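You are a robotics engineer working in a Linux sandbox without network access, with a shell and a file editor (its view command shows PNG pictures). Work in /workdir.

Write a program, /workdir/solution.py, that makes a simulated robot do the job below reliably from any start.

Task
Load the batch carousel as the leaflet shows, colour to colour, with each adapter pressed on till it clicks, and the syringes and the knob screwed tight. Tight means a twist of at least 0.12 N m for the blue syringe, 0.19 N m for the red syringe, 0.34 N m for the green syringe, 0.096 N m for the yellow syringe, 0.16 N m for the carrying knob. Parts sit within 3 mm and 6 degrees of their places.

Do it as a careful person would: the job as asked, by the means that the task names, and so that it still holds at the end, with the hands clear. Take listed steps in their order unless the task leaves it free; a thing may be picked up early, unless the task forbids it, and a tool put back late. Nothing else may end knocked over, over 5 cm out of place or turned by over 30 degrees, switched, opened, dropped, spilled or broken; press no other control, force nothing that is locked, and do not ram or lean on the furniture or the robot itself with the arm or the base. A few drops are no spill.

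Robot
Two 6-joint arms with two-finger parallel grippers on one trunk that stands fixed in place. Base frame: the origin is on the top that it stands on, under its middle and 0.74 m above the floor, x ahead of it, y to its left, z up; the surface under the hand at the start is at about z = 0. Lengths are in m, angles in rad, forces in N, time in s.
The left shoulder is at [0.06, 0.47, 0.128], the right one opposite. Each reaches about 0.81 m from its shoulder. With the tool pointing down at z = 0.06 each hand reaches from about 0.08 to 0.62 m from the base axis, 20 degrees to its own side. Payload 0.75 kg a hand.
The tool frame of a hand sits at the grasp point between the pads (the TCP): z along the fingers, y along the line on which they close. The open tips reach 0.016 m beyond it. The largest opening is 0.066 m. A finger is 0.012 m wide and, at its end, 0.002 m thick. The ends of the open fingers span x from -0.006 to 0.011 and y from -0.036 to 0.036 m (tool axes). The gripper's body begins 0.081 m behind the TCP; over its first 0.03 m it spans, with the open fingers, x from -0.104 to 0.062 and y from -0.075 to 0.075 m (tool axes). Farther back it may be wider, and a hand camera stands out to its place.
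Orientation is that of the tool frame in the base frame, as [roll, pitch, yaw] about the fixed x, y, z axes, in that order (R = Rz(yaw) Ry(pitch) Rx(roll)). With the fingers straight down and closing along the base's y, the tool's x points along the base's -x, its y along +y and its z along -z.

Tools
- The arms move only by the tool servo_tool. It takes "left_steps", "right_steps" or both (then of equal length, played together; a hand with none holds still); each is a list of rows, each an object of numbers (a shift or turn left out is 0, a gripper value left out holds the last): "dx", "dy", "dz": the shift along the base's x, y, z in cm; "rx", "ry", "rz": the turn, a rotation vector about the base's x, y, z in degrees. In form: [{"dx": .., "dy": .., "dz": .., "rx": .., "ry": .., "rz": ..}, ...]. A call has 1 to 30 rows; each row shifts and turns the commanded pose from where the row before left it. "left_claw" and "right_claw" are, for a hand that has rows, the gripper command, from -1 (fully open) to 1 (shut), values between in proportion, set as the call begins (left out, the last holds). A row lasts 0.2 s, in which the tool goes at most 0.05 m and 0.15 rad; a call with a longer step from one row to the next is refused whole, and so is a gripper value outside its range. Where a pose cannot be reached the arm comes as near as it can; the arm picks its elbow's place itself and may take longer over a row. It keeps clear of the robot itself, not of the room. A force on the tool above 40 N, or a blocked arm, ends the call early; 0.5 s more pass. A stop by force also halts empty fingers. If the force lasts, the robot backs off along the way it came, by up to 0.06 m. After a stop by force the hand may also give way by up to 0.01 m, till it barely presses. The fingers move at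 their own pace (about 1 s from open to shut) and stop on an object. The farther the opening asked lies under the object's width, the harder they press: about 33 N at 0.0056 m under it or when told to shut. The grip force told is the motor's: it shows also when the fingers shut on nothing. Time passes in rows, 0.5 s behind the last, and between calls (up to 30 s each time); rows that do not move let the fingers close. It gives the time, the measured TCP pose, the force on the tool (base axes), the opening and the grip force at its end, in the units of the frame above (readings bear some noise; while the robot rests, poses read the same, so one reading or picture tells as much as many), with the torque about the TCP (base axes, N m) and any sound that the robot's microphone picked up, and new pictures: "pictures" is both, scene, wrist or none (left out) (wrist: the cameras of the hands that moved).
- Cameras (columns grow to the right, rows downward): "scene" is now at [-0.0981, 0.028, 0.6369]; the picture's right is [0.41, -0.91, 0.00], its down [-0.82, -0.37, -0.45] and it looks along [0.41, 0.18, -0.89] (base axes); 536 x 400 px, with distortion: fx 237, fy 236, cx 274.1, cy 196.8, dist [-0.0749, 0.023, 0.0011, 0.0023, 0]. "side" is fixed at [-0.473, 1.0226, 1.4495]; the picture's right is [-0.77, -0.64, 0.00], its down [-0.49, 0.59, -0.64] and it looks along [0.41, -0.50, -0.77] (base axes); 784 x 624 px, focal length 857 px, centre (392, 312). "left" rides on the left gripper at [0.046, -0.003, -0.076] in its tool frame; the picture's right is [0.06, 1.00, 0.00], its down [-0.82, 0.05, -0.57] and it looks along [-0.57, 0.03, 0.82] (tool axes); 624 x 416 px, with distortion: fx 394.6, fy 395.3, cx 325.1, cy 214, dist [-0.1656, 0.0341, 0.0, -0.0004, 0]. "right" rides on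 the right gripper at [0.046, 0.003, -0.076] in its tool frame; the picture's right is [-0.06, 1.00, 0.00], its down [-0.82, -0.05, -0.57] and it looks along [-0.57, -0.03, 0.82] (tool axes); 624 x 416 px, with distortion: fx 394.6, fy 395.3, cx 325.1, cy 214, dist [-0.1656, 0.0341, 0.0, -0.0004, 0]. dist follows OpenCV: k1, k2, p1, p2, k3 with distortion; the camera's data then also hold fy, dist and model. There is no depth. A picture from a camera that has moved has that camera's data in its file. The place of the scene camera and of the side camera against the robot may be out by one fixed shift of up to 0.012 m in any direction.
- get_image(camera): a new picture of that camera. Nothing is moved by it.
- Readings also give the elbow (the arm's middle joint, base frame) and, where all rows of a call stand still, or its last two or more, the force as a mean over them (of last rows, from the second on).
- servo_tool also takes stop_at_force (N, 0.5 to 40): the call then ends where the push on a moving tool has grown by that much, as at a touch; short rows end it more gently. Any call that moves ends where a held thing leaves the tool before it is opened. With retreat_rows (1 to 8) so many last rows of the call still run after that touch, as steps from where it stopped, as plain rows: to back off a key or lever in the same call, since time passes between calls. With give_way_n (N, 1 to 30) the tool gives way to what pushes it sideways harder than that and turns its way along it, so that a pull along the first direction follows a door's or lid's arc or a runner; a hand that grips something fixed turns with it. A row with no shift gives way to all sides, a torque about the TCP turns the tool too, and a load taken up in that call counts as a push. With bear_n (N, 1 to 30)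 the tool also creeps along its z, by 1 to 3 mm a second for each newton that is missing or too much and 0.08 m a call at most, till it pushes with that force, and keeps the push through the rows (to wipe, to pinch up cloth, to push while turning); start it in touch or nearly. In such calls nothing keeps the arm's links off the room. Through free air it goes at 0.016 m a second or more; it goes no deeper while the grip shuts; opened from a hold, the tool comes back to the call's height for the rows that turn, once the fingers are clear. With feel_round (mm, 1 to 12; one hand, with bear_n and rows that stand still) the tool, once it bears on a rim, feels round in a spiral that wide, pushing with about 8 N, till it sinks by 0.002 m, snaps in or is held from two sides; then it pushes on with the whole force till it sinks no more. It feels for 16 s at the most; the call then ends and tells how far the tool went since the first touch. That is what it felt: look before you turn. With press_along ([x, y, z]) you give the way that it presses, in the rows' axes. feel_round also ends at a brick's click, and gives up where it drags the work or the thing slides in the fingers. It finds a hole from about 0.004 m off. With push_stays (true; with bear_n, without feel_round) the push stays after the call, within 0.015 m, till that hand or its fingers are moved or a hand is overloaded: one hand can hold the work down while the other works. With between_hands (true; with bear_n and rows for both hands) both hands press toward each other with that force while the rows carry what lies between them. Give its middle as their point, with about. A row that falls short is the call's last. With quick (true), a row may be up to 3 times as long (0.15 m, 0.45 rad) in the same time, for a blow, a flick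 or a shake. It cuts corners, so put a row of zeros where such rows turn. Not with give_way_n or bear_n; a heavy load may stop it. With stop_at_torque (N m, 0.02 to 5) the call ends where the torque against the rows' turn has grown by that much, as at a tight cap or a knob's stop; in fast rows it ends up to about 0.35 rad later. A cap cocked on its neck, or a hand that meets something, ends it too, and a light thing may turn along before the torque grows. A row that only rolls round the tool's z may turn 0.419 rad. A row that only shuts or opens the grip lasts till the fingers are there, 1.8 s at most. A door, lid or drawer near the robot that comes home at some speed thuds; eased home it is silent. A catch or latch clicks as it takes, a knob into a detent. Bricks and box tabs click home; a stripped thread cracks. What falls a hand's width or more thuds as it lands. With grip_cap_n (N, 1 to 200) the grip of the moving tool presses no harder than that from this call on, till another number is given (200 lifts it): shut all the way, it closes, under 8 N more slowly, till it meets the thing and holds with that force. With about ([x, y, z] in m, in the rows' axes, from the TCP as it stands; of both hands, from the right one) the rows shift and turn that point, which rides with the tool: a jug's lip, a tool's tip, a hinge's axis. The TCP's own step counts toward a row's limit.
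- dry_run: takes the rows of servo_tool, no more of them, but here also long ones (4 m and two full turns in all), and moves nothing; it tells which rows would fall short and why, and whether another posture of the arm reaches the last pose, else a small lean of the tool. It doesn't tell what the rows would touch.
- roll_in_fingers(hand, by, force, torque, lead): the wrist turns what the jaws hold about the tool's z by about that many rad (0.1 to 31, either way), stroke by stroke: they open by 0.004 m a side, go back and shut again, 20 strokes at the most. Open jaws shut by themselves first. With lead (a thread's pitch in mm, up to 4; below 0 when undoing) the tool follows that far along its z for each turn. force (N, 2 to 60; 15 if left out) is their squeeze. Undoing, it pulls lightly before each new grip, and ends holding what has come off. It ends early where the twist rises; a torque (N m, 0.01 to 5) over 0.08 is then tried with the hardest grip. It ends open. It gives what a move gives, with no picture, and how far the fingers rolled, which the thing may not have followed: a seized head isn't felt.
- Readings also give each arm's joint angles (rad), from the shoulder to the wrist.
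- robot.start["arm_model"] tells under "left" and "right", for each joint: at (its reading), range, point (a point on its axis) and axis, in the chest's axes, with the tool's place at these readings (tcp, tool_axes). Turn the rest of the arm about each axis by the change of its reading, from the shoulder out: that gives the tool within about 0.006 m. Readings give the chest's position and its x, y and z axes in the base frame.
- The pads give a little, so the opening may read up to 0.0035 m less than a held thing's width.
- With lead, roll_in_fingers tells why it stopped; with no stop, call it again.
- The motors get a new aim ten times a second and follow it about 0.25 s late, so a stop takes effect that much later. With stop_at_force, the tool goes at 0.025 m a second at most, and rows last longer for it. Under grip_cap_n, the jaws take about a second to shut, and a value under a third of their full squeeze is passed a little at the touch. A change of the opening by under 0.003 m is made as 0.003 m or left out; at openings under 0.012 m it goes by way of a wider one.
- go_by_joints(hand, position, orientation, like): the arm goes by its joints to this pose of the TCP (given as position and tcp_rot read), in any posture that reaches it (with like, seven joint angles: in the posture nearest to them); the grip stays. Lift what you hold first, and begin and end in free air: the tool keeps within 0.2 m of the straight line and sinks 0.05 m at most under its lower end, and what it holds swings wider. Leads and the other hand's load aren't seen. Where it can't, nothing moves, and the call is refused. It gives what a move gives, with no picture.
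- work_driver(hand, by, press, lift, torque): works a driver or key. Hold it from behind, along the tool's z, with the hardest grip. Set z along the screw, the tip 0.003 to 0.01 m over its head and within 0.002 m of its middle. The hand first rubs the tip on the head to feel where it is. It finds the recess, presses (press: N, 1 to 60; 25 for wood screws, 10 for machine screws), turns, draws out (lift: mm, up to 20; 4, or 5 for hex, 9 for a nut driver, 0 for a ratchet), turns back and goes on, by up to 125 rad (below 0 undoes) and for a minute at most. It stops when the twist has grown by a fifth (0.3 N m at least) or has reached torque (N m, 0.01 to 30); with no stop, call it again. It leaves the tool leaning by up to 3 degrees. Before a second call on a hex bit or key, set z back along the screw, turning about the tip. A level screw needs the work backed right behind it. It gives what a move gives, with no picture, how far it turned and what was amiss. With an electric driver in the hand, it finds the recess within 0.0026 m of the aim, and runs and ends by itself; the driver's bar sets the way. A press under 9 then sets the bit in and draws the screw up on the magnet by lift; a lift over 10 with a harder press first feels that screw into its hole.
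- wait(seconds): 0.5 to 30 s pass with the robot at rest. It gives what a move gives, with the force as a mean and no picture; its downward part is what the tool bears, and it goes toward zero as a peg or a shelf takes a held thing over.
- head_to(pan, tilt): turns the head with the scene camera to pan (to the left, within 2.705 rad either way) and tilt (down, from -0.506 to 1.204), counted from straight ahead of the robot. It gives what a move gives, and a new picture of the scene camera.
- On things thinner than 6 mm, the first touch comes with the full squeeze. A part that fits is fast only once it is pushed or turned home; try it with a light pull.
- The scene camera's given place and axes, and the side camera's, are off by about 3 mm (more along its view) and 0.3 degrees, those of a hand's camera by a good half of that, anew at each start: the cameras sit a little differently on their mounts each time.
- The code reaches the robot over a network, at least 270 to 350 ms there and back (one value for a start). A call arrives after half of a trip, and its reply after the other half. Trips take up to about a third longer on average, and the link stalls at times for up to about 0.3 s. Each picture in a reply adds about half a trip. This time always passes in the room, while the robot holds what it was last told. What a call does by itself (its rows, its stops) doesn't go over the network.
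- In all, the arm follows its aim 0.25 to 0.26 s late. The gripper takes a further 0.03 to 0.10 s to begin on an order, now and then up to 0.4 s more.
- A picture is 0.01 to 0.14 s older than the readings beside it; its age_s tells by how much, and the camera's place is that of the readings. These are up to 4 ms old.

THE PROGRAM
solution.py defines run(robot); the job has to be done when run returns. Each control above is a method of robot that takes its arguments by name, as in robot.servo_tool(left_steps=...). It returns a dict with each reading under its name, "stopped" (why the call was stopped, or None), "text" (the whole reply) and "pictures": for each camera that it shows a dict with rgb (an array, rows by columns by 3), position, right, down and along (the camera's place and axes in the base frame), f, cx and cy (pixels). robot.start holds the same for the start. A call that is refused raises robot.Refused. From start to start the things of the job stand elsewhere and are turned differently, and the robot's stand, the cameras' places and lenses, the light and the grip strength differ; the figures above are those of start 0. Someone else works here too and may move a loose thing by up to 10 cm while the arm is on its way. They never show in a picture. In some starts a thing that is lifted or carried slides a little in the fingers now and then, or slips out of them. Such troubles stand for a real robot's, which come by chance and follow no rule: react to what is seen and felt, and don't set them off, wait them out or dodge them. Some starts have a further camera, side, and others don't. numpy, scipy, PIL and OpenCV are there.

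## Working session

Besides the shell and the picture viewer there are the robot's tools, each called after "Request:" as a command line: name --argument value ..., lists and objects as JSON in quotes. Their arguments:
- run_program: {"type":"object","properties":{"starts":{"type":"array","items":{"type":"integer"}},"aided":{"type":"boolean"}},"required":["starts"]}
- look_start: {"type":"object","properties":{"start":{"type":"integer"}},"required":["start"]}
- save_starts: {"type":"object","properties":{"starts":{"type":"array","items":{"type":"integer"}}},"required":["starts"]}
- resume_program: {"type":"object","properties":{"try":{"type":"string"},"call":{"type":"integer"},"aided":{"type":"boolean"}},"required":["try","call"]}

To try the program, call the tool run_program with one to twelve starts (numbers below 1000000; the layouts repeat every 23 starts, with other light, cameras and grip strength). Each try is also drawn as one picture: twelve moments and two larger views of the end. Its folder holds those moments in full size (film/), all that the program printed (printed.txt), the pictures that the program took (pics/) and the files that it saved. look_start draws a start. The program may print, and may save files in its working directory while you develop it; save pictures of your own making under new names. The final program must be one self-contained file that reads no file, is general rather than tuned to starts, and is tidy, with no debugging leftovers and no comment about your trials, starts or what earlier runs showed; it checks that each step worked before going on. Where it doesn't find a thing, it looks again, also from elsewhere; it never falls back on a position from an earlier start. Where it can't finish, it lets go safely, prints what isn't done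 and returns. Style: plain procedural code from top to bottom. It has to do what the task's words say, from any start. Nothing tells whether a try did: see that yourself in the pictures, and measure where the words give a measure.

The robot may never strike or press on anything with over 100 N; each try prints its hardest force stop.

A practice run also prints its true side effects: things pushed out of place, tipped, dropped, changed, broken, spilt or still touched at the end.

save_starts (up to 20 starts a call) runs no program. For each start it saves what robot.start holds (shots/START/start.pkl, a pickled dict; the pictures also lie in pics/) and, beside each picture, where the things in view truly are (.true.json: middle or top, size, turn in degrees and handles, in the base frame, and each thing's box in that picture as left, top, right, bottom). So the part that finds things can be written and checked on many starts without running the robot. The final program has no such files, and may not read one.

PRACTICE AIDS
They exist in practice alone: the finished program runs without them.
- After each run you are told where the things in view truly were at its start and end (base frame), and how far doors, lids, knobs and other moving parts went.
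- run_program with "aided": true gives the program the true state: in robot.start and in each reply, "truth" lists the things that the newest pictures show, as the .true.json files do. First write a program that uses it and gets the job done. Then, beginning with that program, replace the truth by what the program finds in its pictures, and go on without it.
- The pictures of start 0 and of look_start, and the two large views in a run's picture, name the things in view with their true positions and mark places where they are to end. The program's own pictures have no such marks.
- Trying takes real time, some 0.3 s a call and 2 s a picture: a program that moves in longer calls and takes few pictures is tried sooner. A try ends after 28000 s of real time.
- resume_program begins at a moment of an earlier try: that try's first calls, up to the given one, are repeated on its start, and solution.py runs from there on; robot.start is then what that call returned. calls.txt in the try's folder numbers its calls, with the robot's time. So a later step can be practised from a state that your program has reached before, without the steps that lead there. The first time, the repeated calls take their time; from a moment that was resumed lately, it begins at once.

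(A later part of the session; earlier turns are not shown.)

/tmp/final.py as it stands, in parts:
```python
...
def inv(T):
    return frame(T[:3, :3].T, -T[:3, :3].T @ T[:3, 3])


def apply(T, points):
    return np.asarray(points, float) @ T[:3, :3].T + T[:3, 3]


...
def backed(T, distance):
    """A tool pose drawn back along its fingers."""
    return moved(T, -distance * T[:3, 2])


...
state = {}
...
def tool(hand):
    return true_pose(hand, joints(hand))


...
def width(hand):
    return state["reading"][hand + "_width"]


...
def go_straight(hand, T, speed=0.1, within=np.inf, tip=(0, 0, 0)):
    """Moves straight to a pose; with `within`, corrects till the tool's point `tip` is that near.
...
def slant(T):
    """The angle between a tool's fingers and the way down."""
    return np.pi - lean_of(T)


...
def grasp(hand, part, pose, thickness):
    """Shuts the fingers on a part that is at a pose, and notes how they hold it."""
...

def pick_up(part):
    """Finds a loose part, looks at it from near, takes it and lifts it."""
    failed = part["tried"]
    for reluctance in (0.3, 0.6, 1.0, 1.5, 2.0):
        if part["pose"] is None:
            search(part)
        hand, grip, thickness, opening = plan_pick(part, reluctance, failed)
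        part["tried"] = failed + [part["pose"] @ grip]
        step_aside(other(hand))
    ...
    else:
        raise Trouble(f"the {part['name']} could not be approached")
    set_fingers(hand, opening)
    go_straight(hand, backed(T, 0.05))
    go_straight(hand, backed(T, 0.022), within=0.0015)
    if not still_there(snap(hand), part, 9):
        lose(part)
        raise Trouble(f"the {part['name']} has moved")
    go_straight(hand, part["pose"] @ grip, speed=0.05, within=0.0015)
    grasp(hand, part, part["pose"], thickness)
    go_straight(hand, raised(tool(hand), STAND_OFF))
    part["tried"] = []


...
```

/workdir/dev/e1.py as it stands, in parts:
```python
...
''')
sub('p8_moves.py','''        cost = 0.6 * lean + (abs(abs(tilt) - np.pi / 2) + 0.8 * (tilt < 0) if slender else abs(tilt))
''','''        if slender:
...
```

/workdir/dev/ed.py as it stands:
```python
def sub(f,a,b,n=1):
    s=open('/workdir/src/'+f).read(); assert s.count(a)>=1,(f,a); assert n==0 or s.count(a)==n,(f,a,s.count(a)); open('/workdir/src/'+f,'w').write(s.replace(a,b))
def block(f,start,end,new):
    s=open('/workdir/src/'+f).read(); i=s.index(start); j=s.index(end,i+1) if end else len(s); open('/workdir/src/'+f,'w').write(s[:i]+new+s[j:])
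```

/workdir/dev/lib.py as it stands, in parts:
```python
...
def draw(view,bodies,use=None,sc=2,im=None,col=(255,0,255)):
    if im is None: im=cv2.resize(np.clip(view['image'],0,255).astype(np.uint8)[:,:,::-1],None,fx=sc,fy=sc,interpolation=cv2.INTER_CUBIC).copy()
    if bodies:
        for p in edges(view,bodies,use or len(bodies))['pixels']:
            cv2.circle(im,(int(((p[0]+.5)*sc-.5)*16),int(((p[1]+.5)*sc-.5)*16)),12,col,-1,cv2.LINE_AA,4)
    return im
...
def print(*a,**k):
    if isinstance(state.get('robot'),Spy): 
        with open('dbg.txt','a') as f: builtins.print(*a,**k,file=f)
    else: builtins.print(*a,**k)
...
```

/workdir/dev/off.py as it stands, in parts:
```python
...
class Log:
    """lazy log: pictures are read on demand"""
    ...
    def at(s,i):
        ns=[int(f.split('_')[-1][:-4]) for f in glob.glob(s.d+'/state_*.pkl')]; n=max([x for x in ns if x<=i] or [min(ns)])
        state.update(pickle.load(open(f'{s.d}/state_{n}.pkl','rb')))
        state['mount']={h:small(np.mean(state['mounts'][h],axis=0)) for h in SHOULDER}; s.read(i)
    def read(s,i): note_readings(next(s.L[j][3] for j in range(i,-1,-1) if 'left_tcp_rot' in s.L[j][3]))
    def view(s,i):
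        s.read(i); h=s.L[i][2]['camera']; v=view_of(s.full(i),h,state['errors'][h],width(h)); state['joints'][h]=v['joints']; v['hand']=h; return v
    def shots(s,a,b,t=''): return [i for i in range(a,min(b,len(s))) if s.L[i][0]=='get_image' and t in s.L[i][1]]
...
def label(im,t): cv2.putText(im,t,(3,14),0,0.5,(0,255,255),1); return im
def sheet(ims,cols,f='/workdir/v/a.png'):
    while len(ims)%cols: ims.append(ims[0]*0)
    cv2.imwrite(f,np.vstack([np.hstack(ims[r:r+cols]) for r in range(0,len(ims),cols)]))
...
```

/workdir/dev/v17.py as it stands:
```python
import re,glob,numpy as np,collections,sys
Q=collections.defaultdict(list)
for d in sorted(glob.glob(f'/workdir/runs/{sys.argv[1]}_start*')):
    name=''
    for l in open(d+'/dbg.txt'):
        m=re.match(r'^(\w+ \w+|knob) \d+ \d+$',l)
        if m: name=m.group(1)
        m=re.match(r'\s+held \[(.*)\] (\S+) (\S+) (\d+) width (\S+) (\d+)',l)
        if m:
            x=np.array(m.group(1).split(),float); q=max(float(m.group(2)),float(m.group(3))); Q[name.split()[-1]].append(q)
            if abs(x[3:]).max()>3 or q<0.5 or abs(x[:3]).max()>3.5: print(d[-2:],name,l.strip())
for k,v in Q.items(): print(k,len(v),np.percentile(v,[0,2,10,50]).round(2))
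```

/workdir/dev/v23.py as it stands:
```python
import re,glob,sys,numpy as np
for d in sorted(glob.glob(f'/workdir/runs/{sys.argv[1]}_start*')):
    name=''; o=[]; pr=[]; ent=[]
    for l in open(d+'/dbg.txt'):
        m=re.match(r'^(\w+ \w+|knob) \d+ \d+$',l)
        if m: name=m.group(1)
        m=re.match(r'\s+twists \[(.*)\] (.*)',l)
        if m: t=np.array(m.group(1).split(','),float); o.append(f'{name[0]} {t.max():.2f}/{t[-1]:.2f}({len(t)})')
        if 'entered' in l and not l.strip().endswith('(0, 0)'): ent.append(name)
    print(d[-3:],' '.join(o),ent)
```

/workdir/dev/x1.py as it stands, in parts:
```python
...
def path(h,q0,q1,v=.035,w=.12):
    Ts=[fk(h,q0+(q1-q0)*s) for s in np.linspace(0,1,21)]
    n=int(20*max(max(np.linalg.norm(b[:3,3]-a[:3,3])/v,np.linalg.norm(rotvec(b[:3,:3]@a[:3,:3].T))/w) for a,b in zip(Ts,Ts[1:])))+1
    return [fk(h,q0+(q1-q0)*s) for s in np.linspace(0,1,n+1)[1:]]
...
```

```bash
cd /workdir/dev; python3 v23.py 040 | tail -20; python3 v17.py 040 | tail; ls ../runs/040_start138 | head -20; ls ../runs/040_start138/film; python3 -c "
import cv2;print(cv2.imread('/workdir/runs/040_start138/film.png').shape)"
```

```text
138 k 0.35/0.35(11) g 0.56/0.56(15) y 0.28/0.28(3) r 0.42/0.42(3) b 0.30/0.30(2) []
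139 k 0.36/0.36(5) g 0.56/0.56(25) r 0.38/0.38(4) y 0.32/0.32(5) b 0.40/0.40(3) []
141 k 0.34/0.34(6) r 0.43/0.43(4) b 0.29/0.29(3) g 0.57/0.57(16) y 0.33/0.33(4) []
143 k 0.35/0.35(7) g 0.57/0.57(6) r 0.45/0.45(6) y 0.33/0.33(4) b 0.44/0.44(4) ['knob', 'knob', 'yellow syringe']
145 k 0.33/0.33(4) g 0.58/0.58(11) r 0.37/0.37(4) y 0.44/0.44(4) b 0.30/0.30(3) ['red cup']
146 k 0.32/0.32(14) g 0.60/0.60(4) y 0.39/0.39(3) b 0.35/0.35(4) r 0.37/0.37(4) []
150 k 0.33/0.33(6) r 0.45/0.45(5) y 0.30/0.30(3) g 0.58/0.58(18) b 0.30/0.30(4) ['blue cup', 'blue cup']
151 k 0.38/0.38(9) g 0.57/0.57(11) y 0.26/0.26(5) r 0.36/0.36(5) b 0.36/0.36(3) []
152 k 0.37/0.37(11) g 0.67/0.67(6) y 0.28/0.28(6) r 0.46/0.46(5) b 0.33/0.33(5) []
154 k 0.34/0.34(4) g 0.55/0.55(15) y 0.28/0.28(3) r 0.42/0.42(4) b 0.40/0.40(4) []
157 k 0.34/0.34(4) b 0.29/0.29(3) y 0.32/0.32(4) g 0.57/0.57(4) r 0.37/0.37(10) []
159 k 0.33/0.33(10) g 0.55/0.55(16) y 0.26/0.26(3) r 0.37/0.37(7) b 0.33/0.33(3) ['knob', 'knob']
46 green syringe held [-5.1 -1.4  0.7  0.3  3.6 -0. ] 0.34 0.66 175 width 0.0157 605 165 175
46 green syringe held [-5.4  4.8  3.5 -0.2  1.8  0. ] 0.08 0.54 283 width 0.0152 685 306 283
50 blue vial held [ 0.6 -0.1  4.2  0.1  0.1 -0. ] 0.14 0.78 173 width 0.0283 332 182 173
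50 green syringe held [ 1.6  0.3 -3.9 -0.   1.3 -0.2] 0.56 0.68 309 width 0.0154 823 312 309
54 green vial held [-0.2 -0.5  3.7  0.   0.1  0. ] 0.71 0.72 177 width 0.0282 305 177 178
knob 55 [0.61 0.62 0.69 0.79]
cup 147 [0.84 0.88 0.93 0.98]
vial 144 [0.7  0.77 0.84 0.95]
adapter 153 [0.7  0.78 0.86 0.95]
syringe 484 [0.44 0.51 0.61 0.74]
calls.txt
dbg.txt
film
film.png
log.pkl
pics
printed.txt
solution.py
state_215.pkl
state_242.pkl
state_268.pkl
state_293.pkl
state_322.pkl
state_347.pkl
state_374.pkl
state_411.pkl
state_436.pkl
state_463.pkl
state_493.pkl
state_520.pkl
00_0s.png
01_51s.png
02_115s.png
03_215s.png
04_352s.png
05_544s.png
06_793s.png
07_980s.png
08_1210s.png
09_1572s.png
10_1935s.png
11_2315s.png
(1000, 1280, 3)
```

View /workdir/runs/040_start150/film.png

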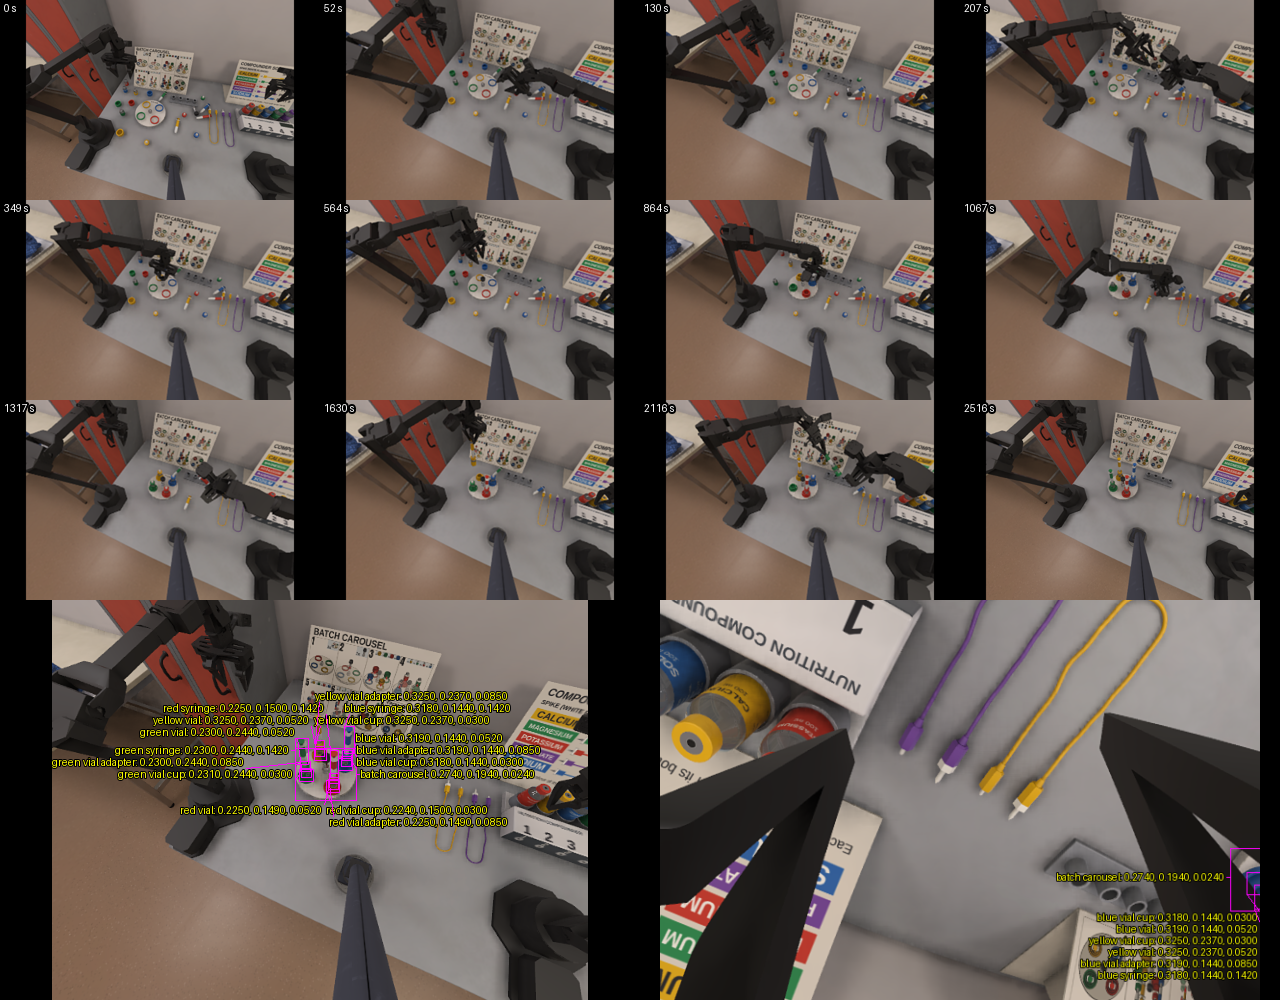

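```bash
cd /workdir/dev; ls ../runs/040_start138/pics | tail -4; ls ../runs/040_start138/pics | wc -l; cat > ends.py <<'EOF'
import sys,glob,cv2,numpy as np,os
ims=[]
for d in sorted(glob.glob(f'/workdir/runs/{sys.argv[1]}_start*')):
    fs=sorted(glob.glob(d+'/pics/*left*.png')+glob.glob(d+'/pics/*left*.jpg'),key=lambda f:int(os.path.basename(f).split('_')[0]))
    im=cv2.imread(fs[-int(sys.argv[2]) if len(sys.argv)>2 else -1])[0:340,130:520].copy(); cv2.putText(im,d.split('start')[1]+' '+os.path.basename(fs[-1]),(3,14),0,0.5,(0,255,255),1); ims.append(im)
while len(ims)%4: ims.append(ims[0]*0)
cv2.imwrite('/workdir/v/a.png',np.vstack([np.hstack(ims[r:r+4]) for r in range(0,len(ims),4)]))
EOF
python3 ends.py 040
```

```text
997_right.json
997_right.png
999_left.json
999_left.png
462
```

View /workdir/v/a.png

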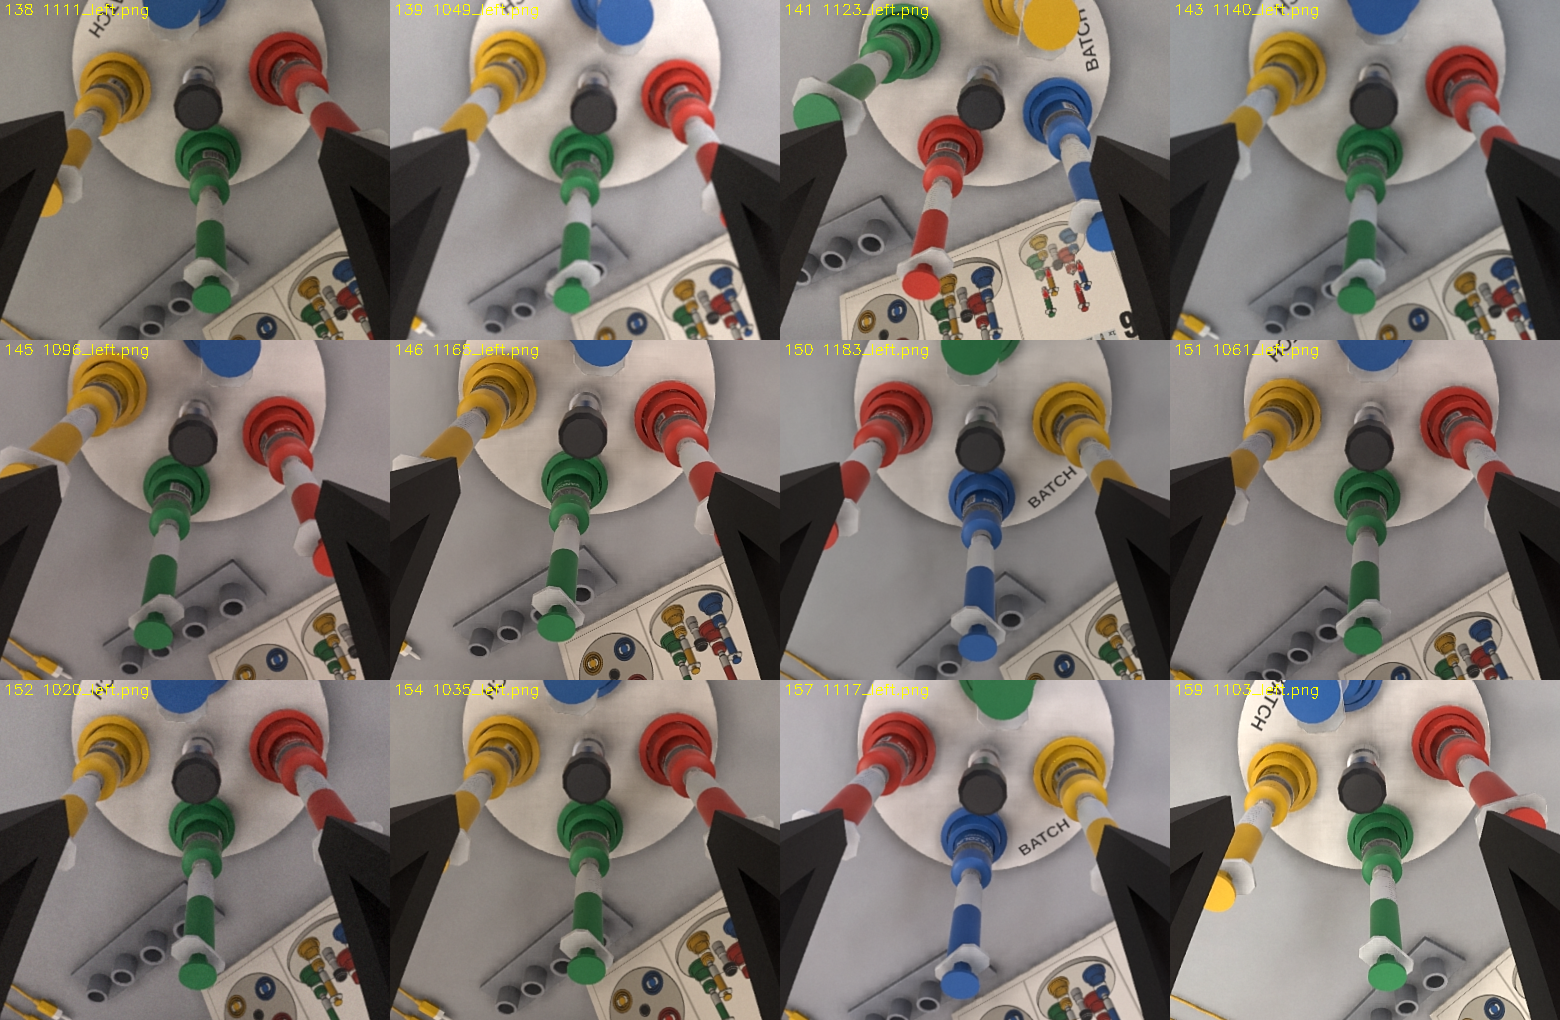

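```bash
cd /workdir/runs; grep -h twists 03[789]_*/dbg.txt 040_*/dbg.txt | grep -ci crack; grep -h twists 040_start139/dbg.txt 040_start150/dbg.txt | cut -c1-260; for r in 146 157; do echo == $r; grep -n -B7 -A8 -E "did not get" 040_start$r/dbg.txt | cut -c1-160 | head -44; done; echo == 150;  grep -n -B5 -A6 -E "was stopped" 040_start150/dbg.txt | cut -c1-160
```

```text
0
   twists [0.0, 0.03, 0.29, 0.3, 0.36] 0.028 0.033  196
   twists [0.0, -0.09, 0.15, 0.41, 0.3, 0.49, 0.49, 0.49, 0.49, 0.5, 0.43, 0.54, 0.19, 0.41, 0.39, 0.37, 0.28, 0.37, 0.25, 0.35, 0.21, 0.34, 0.47, 0.28, 0.56] 0.016 0.0252 snap 650
   twists [0.0, -0.09, 0.12, 0.38] 0.0157 0.0277 snap 751
   twists [0.0, 0.08, 0.11, 0.05, 0.32] 0.0157 0.026 snap 850
   twists [0.0, 0.14, 0.4] 0.0157 0.0252 snap 948
   twists [0.0, 0.15, 0.22, 0.26, 0.23, 0.33] 0.0287 0.0315  192
   twists [0.0, 0.11, 0.36, 0.26, 0.45] 0.0157 0.0276 snap 629
   twists [0.0, 0.13, 0.3] 0.0157 0.0276 snap 724
   twists [0.0, 0.07, 0.22, 0.46, 0.25, 0.27, 0.34, 0.36, 0.27, 0.17, 0.2, 0.11, 0.36, 0.34, 0.45, 0.35, 0.4, 0.58] 0.0157 0.0269 snap 926
   twists [0.0, 0.05, 0.2, 0.3] 0.0154 0.0276 snap 1043
== 146
280-   seated green syringe [ 1.   0.2  3.5  1.  -0.8  0. ] 0.63 0.63 179 0.6
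281-red syringe 749 1745
282-   see red syringe [-1.2 -0.5  1.6] 10.9 90.0 0.79 257
283-   pick right cost 0.8 slant 15.0 open 31 754
284-   see red syringe [0.5 0.2 0.9] 11.8 90.0 0.81 320
285-   errs [1.7 1.7 1.7 2.5 1.7 1.7 3.4]
286-   width 0.0
287:the right hand did not get hold of the red syringe
288-yellow syringe 771 1800
289-   see yellow syringe [ 0.1 -0.3  1.2] 10.6 90.0 0.78 249
290-   pick right cost 0.04 slant 0.0 open 31 775
291-   see yellow syringe [-0.2  0.2  0.5] 11.1 90.0 0.82 324
292-   held [ 0.6  0.7  0.2  0.  -0.4  0.2] 0.7 0.7 325 width 0.0155 783 325 325
293-   meet [263. -24. 227.] [145.  45.] 0.28 783
294-   held [-0.4 -0.1  0.3  0.   0.1 -0.1] 0.61 0.63 298 width 0.0155 786 298 298
295-   air [-1.6  0.9 -3.6 -0.4 -0.4 -0. ] 0.52 178
== 157
315-   seated yellow syringe [-0.   0.4  3.6 -1.4  0.   0. ] 0.73 0.73 190 0.58
316-red syringe 768 1768
317-   detour left 3 0.1 [42. 29.]
318-   see red syringe [-0.6  0.7  3.9] 12.9 86.0 0.85 250
319-   pick right cost 0.89 slant 15.0 open 31 772
320-   see red syringe [-0.9  0.8  0.6] 13.5 86.0 0.84 326
321-   width 0.0
322:the right hand did not get hold of the red syringe
323-green syringe 782 1801
324-   see green syringe [1.2 1.1 1.7] 10.8 89.0 0.82 241
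325-   pick right cost 0.27 slant 1.0 open 31 787
326-   see green syringe [-0.3  0.7  0.5] 11.3 90.0 0.82 334
327-   held [-0.4  0.5  0.3 -0.  -0.2  0.2] 0.7 0.7 325 width 0.0154 795 325 326
328-   meet [330.  22. 189.] [94. 53.] 0.29 795
329-   held [ 0.4 -0.6 -0.2  0.   0.3 -0. ] 0.51 0.51 326 width 0.0154 798 326 326
330-   air [ 2.7 -3.2 -4.2  0.9 -1.5  0. ] 0.52 145
== 150
218-   seated green adapter [ 0.1  0.6  0.9  0.4 -0.2 -0. ] 0.99 0.99 119 0.77
219-blue syringe 537 1250
220-   see blue syringe [-0.7  0.4  0.9] 10.5 91.0 0.75 265
221-   pick right cost 0.06 slant 1.0 open 31 541
222-   see blue syringe [-0.1  0.4  0.8] 11.4 91.0 0.8 337
223:the right arm was stopped: stopped in row 6 (right hand): the held thing left the tool; the commanded pose is now the measured one
224-red syringe 550 1277
225-   see red syringe [-1.   0.6  6.5] 15.7 86.0 0.81 265
226-   pick right cost 0.11 slant 4.0 open 31 553
227-   see red syringe [-0.5  0.4 -0. ] 15.7 85.0 0.8 328
228-   held [ 0.2  1.2 -0.1 -0.  -0.3  0.3] 0.64 0.64 313 width 0.0154 566 313 313
229-   meet [249. -77. 184.] [74. 67.] 0.24 566
--
373-blue syringe 957 2153
374-   found blue syringe [ 402. -163.   11.] 91.0 0.72
375-   see blue syringe [-1.1  1.   1.5] 12.1 90.0 0.81 260
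376-   pick right cost 0.65 slant 0.0 open 31 962
377-   see blue syringe [-0.3  0.1 -0.6] 11.5 91.0 0.82 328
378:the right arm was stopped: stopped in row 9 (right hand): the held thing left the tool; the commanded pose is now the measured one
379-blue syringe 971 2186
380-   found blue syringe [ 349. -129.   10.] 90.0 0.63
381-   see blue syringe [ 1.1 -1.4  3.3] 12.9 89.0 1.0 129
382-   pick right cost 0.86 slant 1.0 open 31 977
383-   see blue syringe [-0.2 -0.1  0.1] 12.9 89.0 0.99 190
384-   held [-0.1  1.4  0.6 -0.   0.  -0.2] 0.84 0.84 165 width 0.0154 988 165 165
```

```bash
cd /workdir/runs; for r in 146 157; do echo == $r; grep -n -A14 -E "^red syringe" 040_start$r/dbg.txt | tail -15 | cut -c1-160; done; cd ../dev; cat > v27.py <<'EOF'
from off import *
ims=[]
for r,a,b in (('040_start146',750,772),('040_start157',769,783)):
    L=Log(r); s=L.shots(a,b)+L.shots(b,2000,'over red syringe')[:1]
    for i in s:
        L.at(i); v=L.view(i); ims.append(label(draw(v,[],sc=1),f'{r} {i} {L[i][1]} {v["hand"]}'))
sheet(ims,3)
EOF
python3 v27.py
```

```text
== 146
379:red syringe 986 2312
380-   see red syringe [-3.   2.8 -0.1] 11.7 90.0 0.78 250
381-   pick right cost 1.44 slant 15.0 open 31 991
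382-   see red syringe [ 0.1  0.3 -0. ] 11.7 90.0 0.8 319
383-   held [-0.2  0.2  0.3  0.  -0.5  0.1] 0.69 0.7 304 width 0.0152 999 304 304
384-   meet [216. -75. 193.] [64. 60.] 0.28 999
385-   held [ 0.3  0.4 -0.2 -0.   0.  -0.1] 0.53 0.53 264 width 0.0152 1002 264 264
386-   air [ 0.3  1.5 -4.5  0.  -0.3 -0. ] 0.52 178
387-   air [-0.  -0.6  0.  -0.2 -0.1 -0. ] 0.45 218
388-   errs [1.1 1.5 1.5 1.3 1.  0.9]
389-   held [ 1.   0.2 -0.   0.4 -0.  -0. ] 0.62 0.62 207 width 0.0156 1018 207 207
390-   detour left 3 0.57 [232.  28.]
391-   held [ 0.6  0.1 -0.3 -0.1 -0.1  0. ] 0.74 0.75 135 width 0.0156 1021 135 136
392-   carousel [ 0.1 -0.8  0.1] [0.82] 197
393-   host [ 0.4  0.5 -0.4] 0.97 39
== 157
365:red syringe 883 2032
366-   see red syringe [-0.5 -0.7 -0.4] 13.1 85.0 0.86 249
367-   pick right cost 1.46 slant 16.0 open 31 886
368-   see red syringe [-0.9  0.9  0.3] 13.4 85.0 0.83 322
369-   held [-0.1 -0.1 -0.3  0.  -0.1  0. ] 0.79 0.79 315 width 0.0154 899 315 315
370-   meet [271. -31. 214.] [146.  43.] 0.29 899
371-   held [ 0.2  0.5  0.1  0.   0.2 -0.1] 0.75 0.76 306 width 0.0154 902 306 306
372-   air [ 2.7  4.5 -6.1  0.1 -0.5 -0. ] 0.63 175
373-   air [-0.1  0.1  0.2 -0.  -0.2  0. ] 0.66 224
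374-   flange 0.0 0.0255
375-   held [-0.6 -0.7  0.5 -0.3 -0.2 -0. ] 0.66 0.64 183 width 0.0168 919 183 183
376-   held [-0.6 -0.2  0.3  0.   0.4  0. ] 0.8 0.8 152 width 0.0168 921 152 152
377-   carousel [0.3 0.2 0.2] [0.93] 221
378-   host [-0.  -0.5 -0. ] 1.0 59
379-   entered [-1.7 -0.9  6.3] [4.6, -6.6, 6.3] (0, 0)
```

View /workdir/v/a.png

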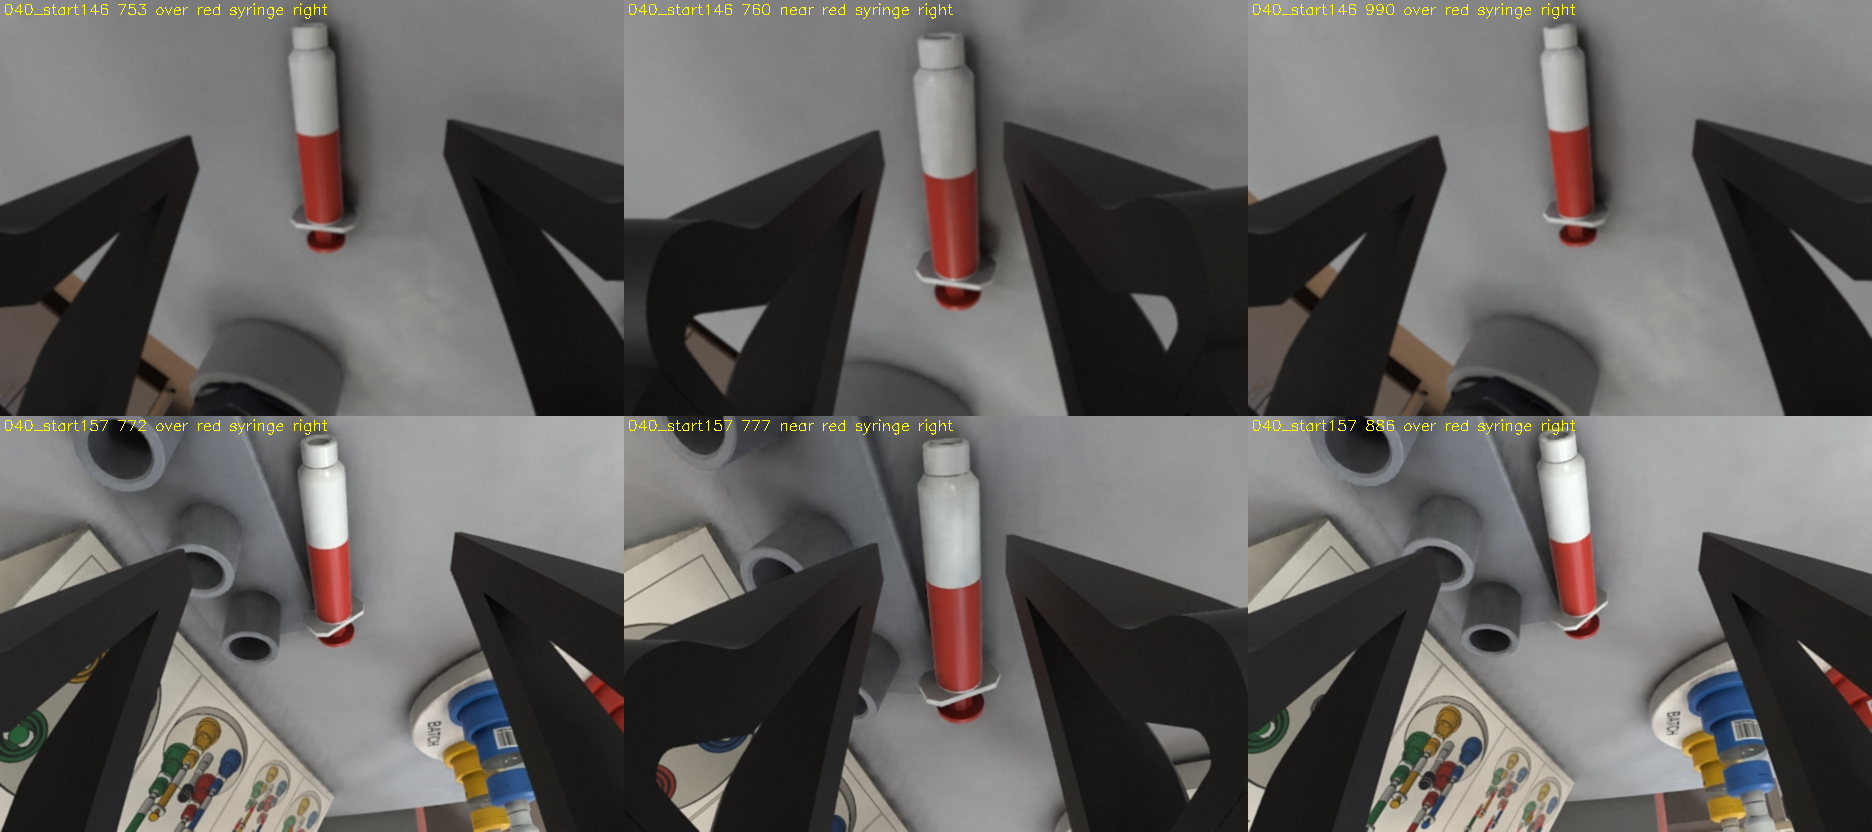

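```bash
cd /workdir/dev; cat > v29.py <<'EOF'
from off import *
import re
rows=[]
for d in sorted(glob.glob('/workdir/runs/039_start*')+glob.glob('/workdir/runs/040_start*')):
    L=Log(d)
    for i in L.shots(60,2000,'near '):
        t=L[i][1]
        if not ('syringe' in t or 'knob' in t): continue
        h=L[i][2]['camera']
        j=next((j for j in range(i+1,min(i+12,len(L))) if L[j][2].get(h+'_claw')==1),None)
        if j is None or L.shots(i+1,j): continue
        L.at(i); L.read(j-1); T=tool(h); tip=apply(T,[0,0,0.016]); f0=state['reading'][h+'_contact_force']
        L.read(j); T2=tool(h); w=width(h)
        lost=any('left the tool' in str(L[k][3].get('stopped')) for k in range(j,j+3))
        rows.append((d[-3:],i,t[5:],h,round(tip[2]*1000,1),round(apply(T2,[0,0,0.016])[2]*1000,1),round(np.degrees(slant(T))),w,j-i,f0[2],lost))
for r in sorted(rows,key=lambda r:-r[4]):
    if r[4]>7.5 and 'syr' in r[2] and r[4]<30 or r[7]<0.005 or r[10]: print(r)
a=np.array([r[4] for r in rows if 'syr' in r[2] and r[4]<30]); print(len(a),np.percentile(a,[0,10,50,90,100]))
EOF
python3 v29.py
```

```text
('125', 742, 'red syringe', 'right', np.float64(17.7), np.float64(17.5), 15, 0.0154, 2, 0.4, False)
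('146', 760, 'red syringe', 'right', np.float64(14.4), np.float64(17.8), 15, 0.0, 8, 0.1, False)
('152', 857, 'blue syringe', 'right', np.float64(14.2), np.float64(14.8), 30, 0.0154, 2, 1.0, False)
('151', 664, 'yellow syringe', 'right', np.float64(13.1), np.float64(13.1), 30, 0.0154, 4, -0.1, False)
('159', 800, 'red syringe', 'right', np.float64(13.1), np.float64(12.8), 16, 0.0152, 5, -0.6, False)
('126', 650, 'yellow syringe', 'right', np.float64(11.6), np.float64(11.5), 6, 0.0153, 3, 0.6, False)
('125', 631, 'green syringe', 'right', np.float64(10.9), np.float64(10.8), 30, 0.0154, 4, -1.4, False)
('154', 499, 'green syringe', 'left', np.float64(10.5), np.float64(10.6), 16, 0.0153, 3, -1.0, False)
('157', 777, 'red syringe', 'right', np.float64(10.5), np.float64(14.9), 16, 0.0, 2, -1.0, False)
('143', 870, 'yellow syringe', 'right', np.float64(10.2), np.float64(10.0), 15, 0.0153, 2, -0.4, False)
('145', 569, 'green syringe', 'right', np.float64(9.6), np.float64(9.7), 26, 0.0153, 3, -1.6, False)
('132', 797, 'blue syringe', 'right', np.float64(9.5), np.float64(9.7), 16, 0.0152, 3, 1.0, False)
('117', 813, 'red syringe', 'right', np.float64(9.3), np.float64(8.5), 15, 0.0152, 3, 3.3, False)
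('139', 524, 'green syringe', 'right', np.float64(9.0), np.float64(9.5), 15, 0.0154, 8, -2.9, False)
('137', 760, 'red syringe', 'right', np.float64(8.5), np.float64(8.6), 7, 0.0154, 2, -0.9, False)
('125', 851, 'yellow syringe', 'right', np.float64(8.0), np.float64(8.2), 15, 0.0154, 3, -0.9, False)
('150', 546, 'blue syringe', 'right', np.float64(8.0), np.float64(8.1), 1, 0.015, 2, -0.8, True)
('146', 995, 'red syringe', 'right', np.float64(7.9), np.float64(8.7), 15, 0.0152, 2, -0.5, False)
('154', 759, 'red syringe', 'right', np.float64(7.9), np.float64(7.1), 1, 0.0156, 2, 0.4, False)
('143', 975, 'blue syringe', 'right', np.float64(7.7), np.float64(7.4), 2, 0.0155, 3, 1.0, False)
('159', 564, 'green syringe', 'right', np.float64(7.7), np.float64(7.5), 15, 0.0152, 3, -1.3, False)
('119', 641, 'green syringe', 'left', np.float64(7.6), np.float64(7.6), 5, 0.0154, 3, -0.2, False)
('150', 967, 'blue syringe', 'right', np.float64(7.5), np.float64(7.5), 1, 0.0154, 2, -1.2, True)
('118', 91, 'knob', 'right', np.float64(7.3), np.float64(7.4), 7, 0.0168, 3, -0.7, True)
115 [ 2.4   3.5   5.3   9.42 17.7 ]
```

```bash
cd /workdir/dev; cat > e2.py <<'EOF'
from ed import *
sub('p8_moves.py','''    go_straight(hand, part["pose"] @ grip, speed=0.05, within=0.0015)
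    grasp(hand, part, part["pose"], thickness)
''','''    reach_in(hand, part["pose"] @ grip)
    grasp(hand, part, part["pose"], thickness)
''')
sub('p8_moves.py','''def pick_up(part):''','''def reach_in(hand, T):
    """Brings open fingers around a part. Where they come to rest short they go on, or they would ride over it."""
    go_straight(hand, T, speed=0.05, within=0.0015)
    for _ in range(2):
        short = (inv(tool(hand)) @ T)[2, 3]
        print("   short", ((inv(tool(hand)) @ T)[:3, 3] * 1000).round(1))  #DBG
        if short < 0.0012:
            break
        go_straight(hand, backed(tool(hand), -short), speed=0.03)
    print("   reached", ((inv(tool(hand)) @ T)[:3, 3] * 1000).round(1), state["reading"][hand + "_contact_force"])  #DBG


def pick_up(part):''')
EOF
python3 e2.py; cd ..; python3 dev/build.py final /tmp/final.py; python3 dev/names.py /tmp/final.py | grep -v shadows; head -30 /tmp/final.py; cat dev/build.py
```

```text
2050 lines
unused set()
long lines 0
from functools import cache
from heapq import heappop, heappush
from itertools import islice, product

import cv2
import numpy as np
from scipy.optimize import least_squares
from scipy.spatial import cKDTree
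from scipy.spatial.distance import cdist
from scipy.spatial.transform import Rotation

# ---------------------------------------------------------------- poses

UP = np.array([0.0, 0.0, 1.0])


def frame(R=None, p=(0, 0, 0)):
    T = np.eye(4)
    if R is not None:
        T[:3, :3] = R
    T[:3, 3] = p
    return T


def rot(w):
    return cv2.Rodrigues(np.array(w, float))[0]


def rotvec(R):
    return Rotation.from_matrix(R).as_rotvec()
import sys,glob,re
# build.py final | debug
parts=[open(f).read().strip('\n') for f in sorted(glob.glob('/workdir/src/p[1-9]*.py'))]
s='\n\n\n'.join(parts)+'\n'
if sys.argv[1]=='final':
    s=''.join(l for l in s.splitlines(True) if not l.rstrip().endswith('#DBG'))
    s=re.sub(r'\n{4,}','\n\n\n',s)
else:
    lib=open('/workdir/dev/lib.py').read(); lib=lib[lib.index('job_run=run'):]
    s+='\n\nimport builtins,traceback\n'+open('/workdir/dev/dbg.py').read()+lib+'\ndef run(robot): whole(robot)\n'
open(sys.argv[2] if len(sys.argv)>2 else '/workdir/solution.py','w').write(s); compile(s,'s','exec'); print(len(s.splitlines()),'lines')
```

```bash
cd /workdir; python3 - <<'EOF'
p='/workdir/src/p1_base.py'; s=open(p).read()
doc='''"""Loads the batch carousel in the leaflet's order: the knob, then the cups, vials, adapters and syringes.

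All parts are bodies of revolution, whose outlines are fitted to the hands' pictures. The empty carousel serves to
calibrate both arms. The left hand puts everything in place; the right one passes it the lying parts and holds each
adapter while its syringe is tightened. Poses are 4 x 4 matrices; a part's frame has its z along the axis, up from
its foot. Lengths are in m and angles in rad unless said otherwise."""

'''
open(p,'w').write(doc+s)
EOF
python3 dev/build.py debug; rm -rf runs/03[0-6]_*
```

```text
2182 lines
```

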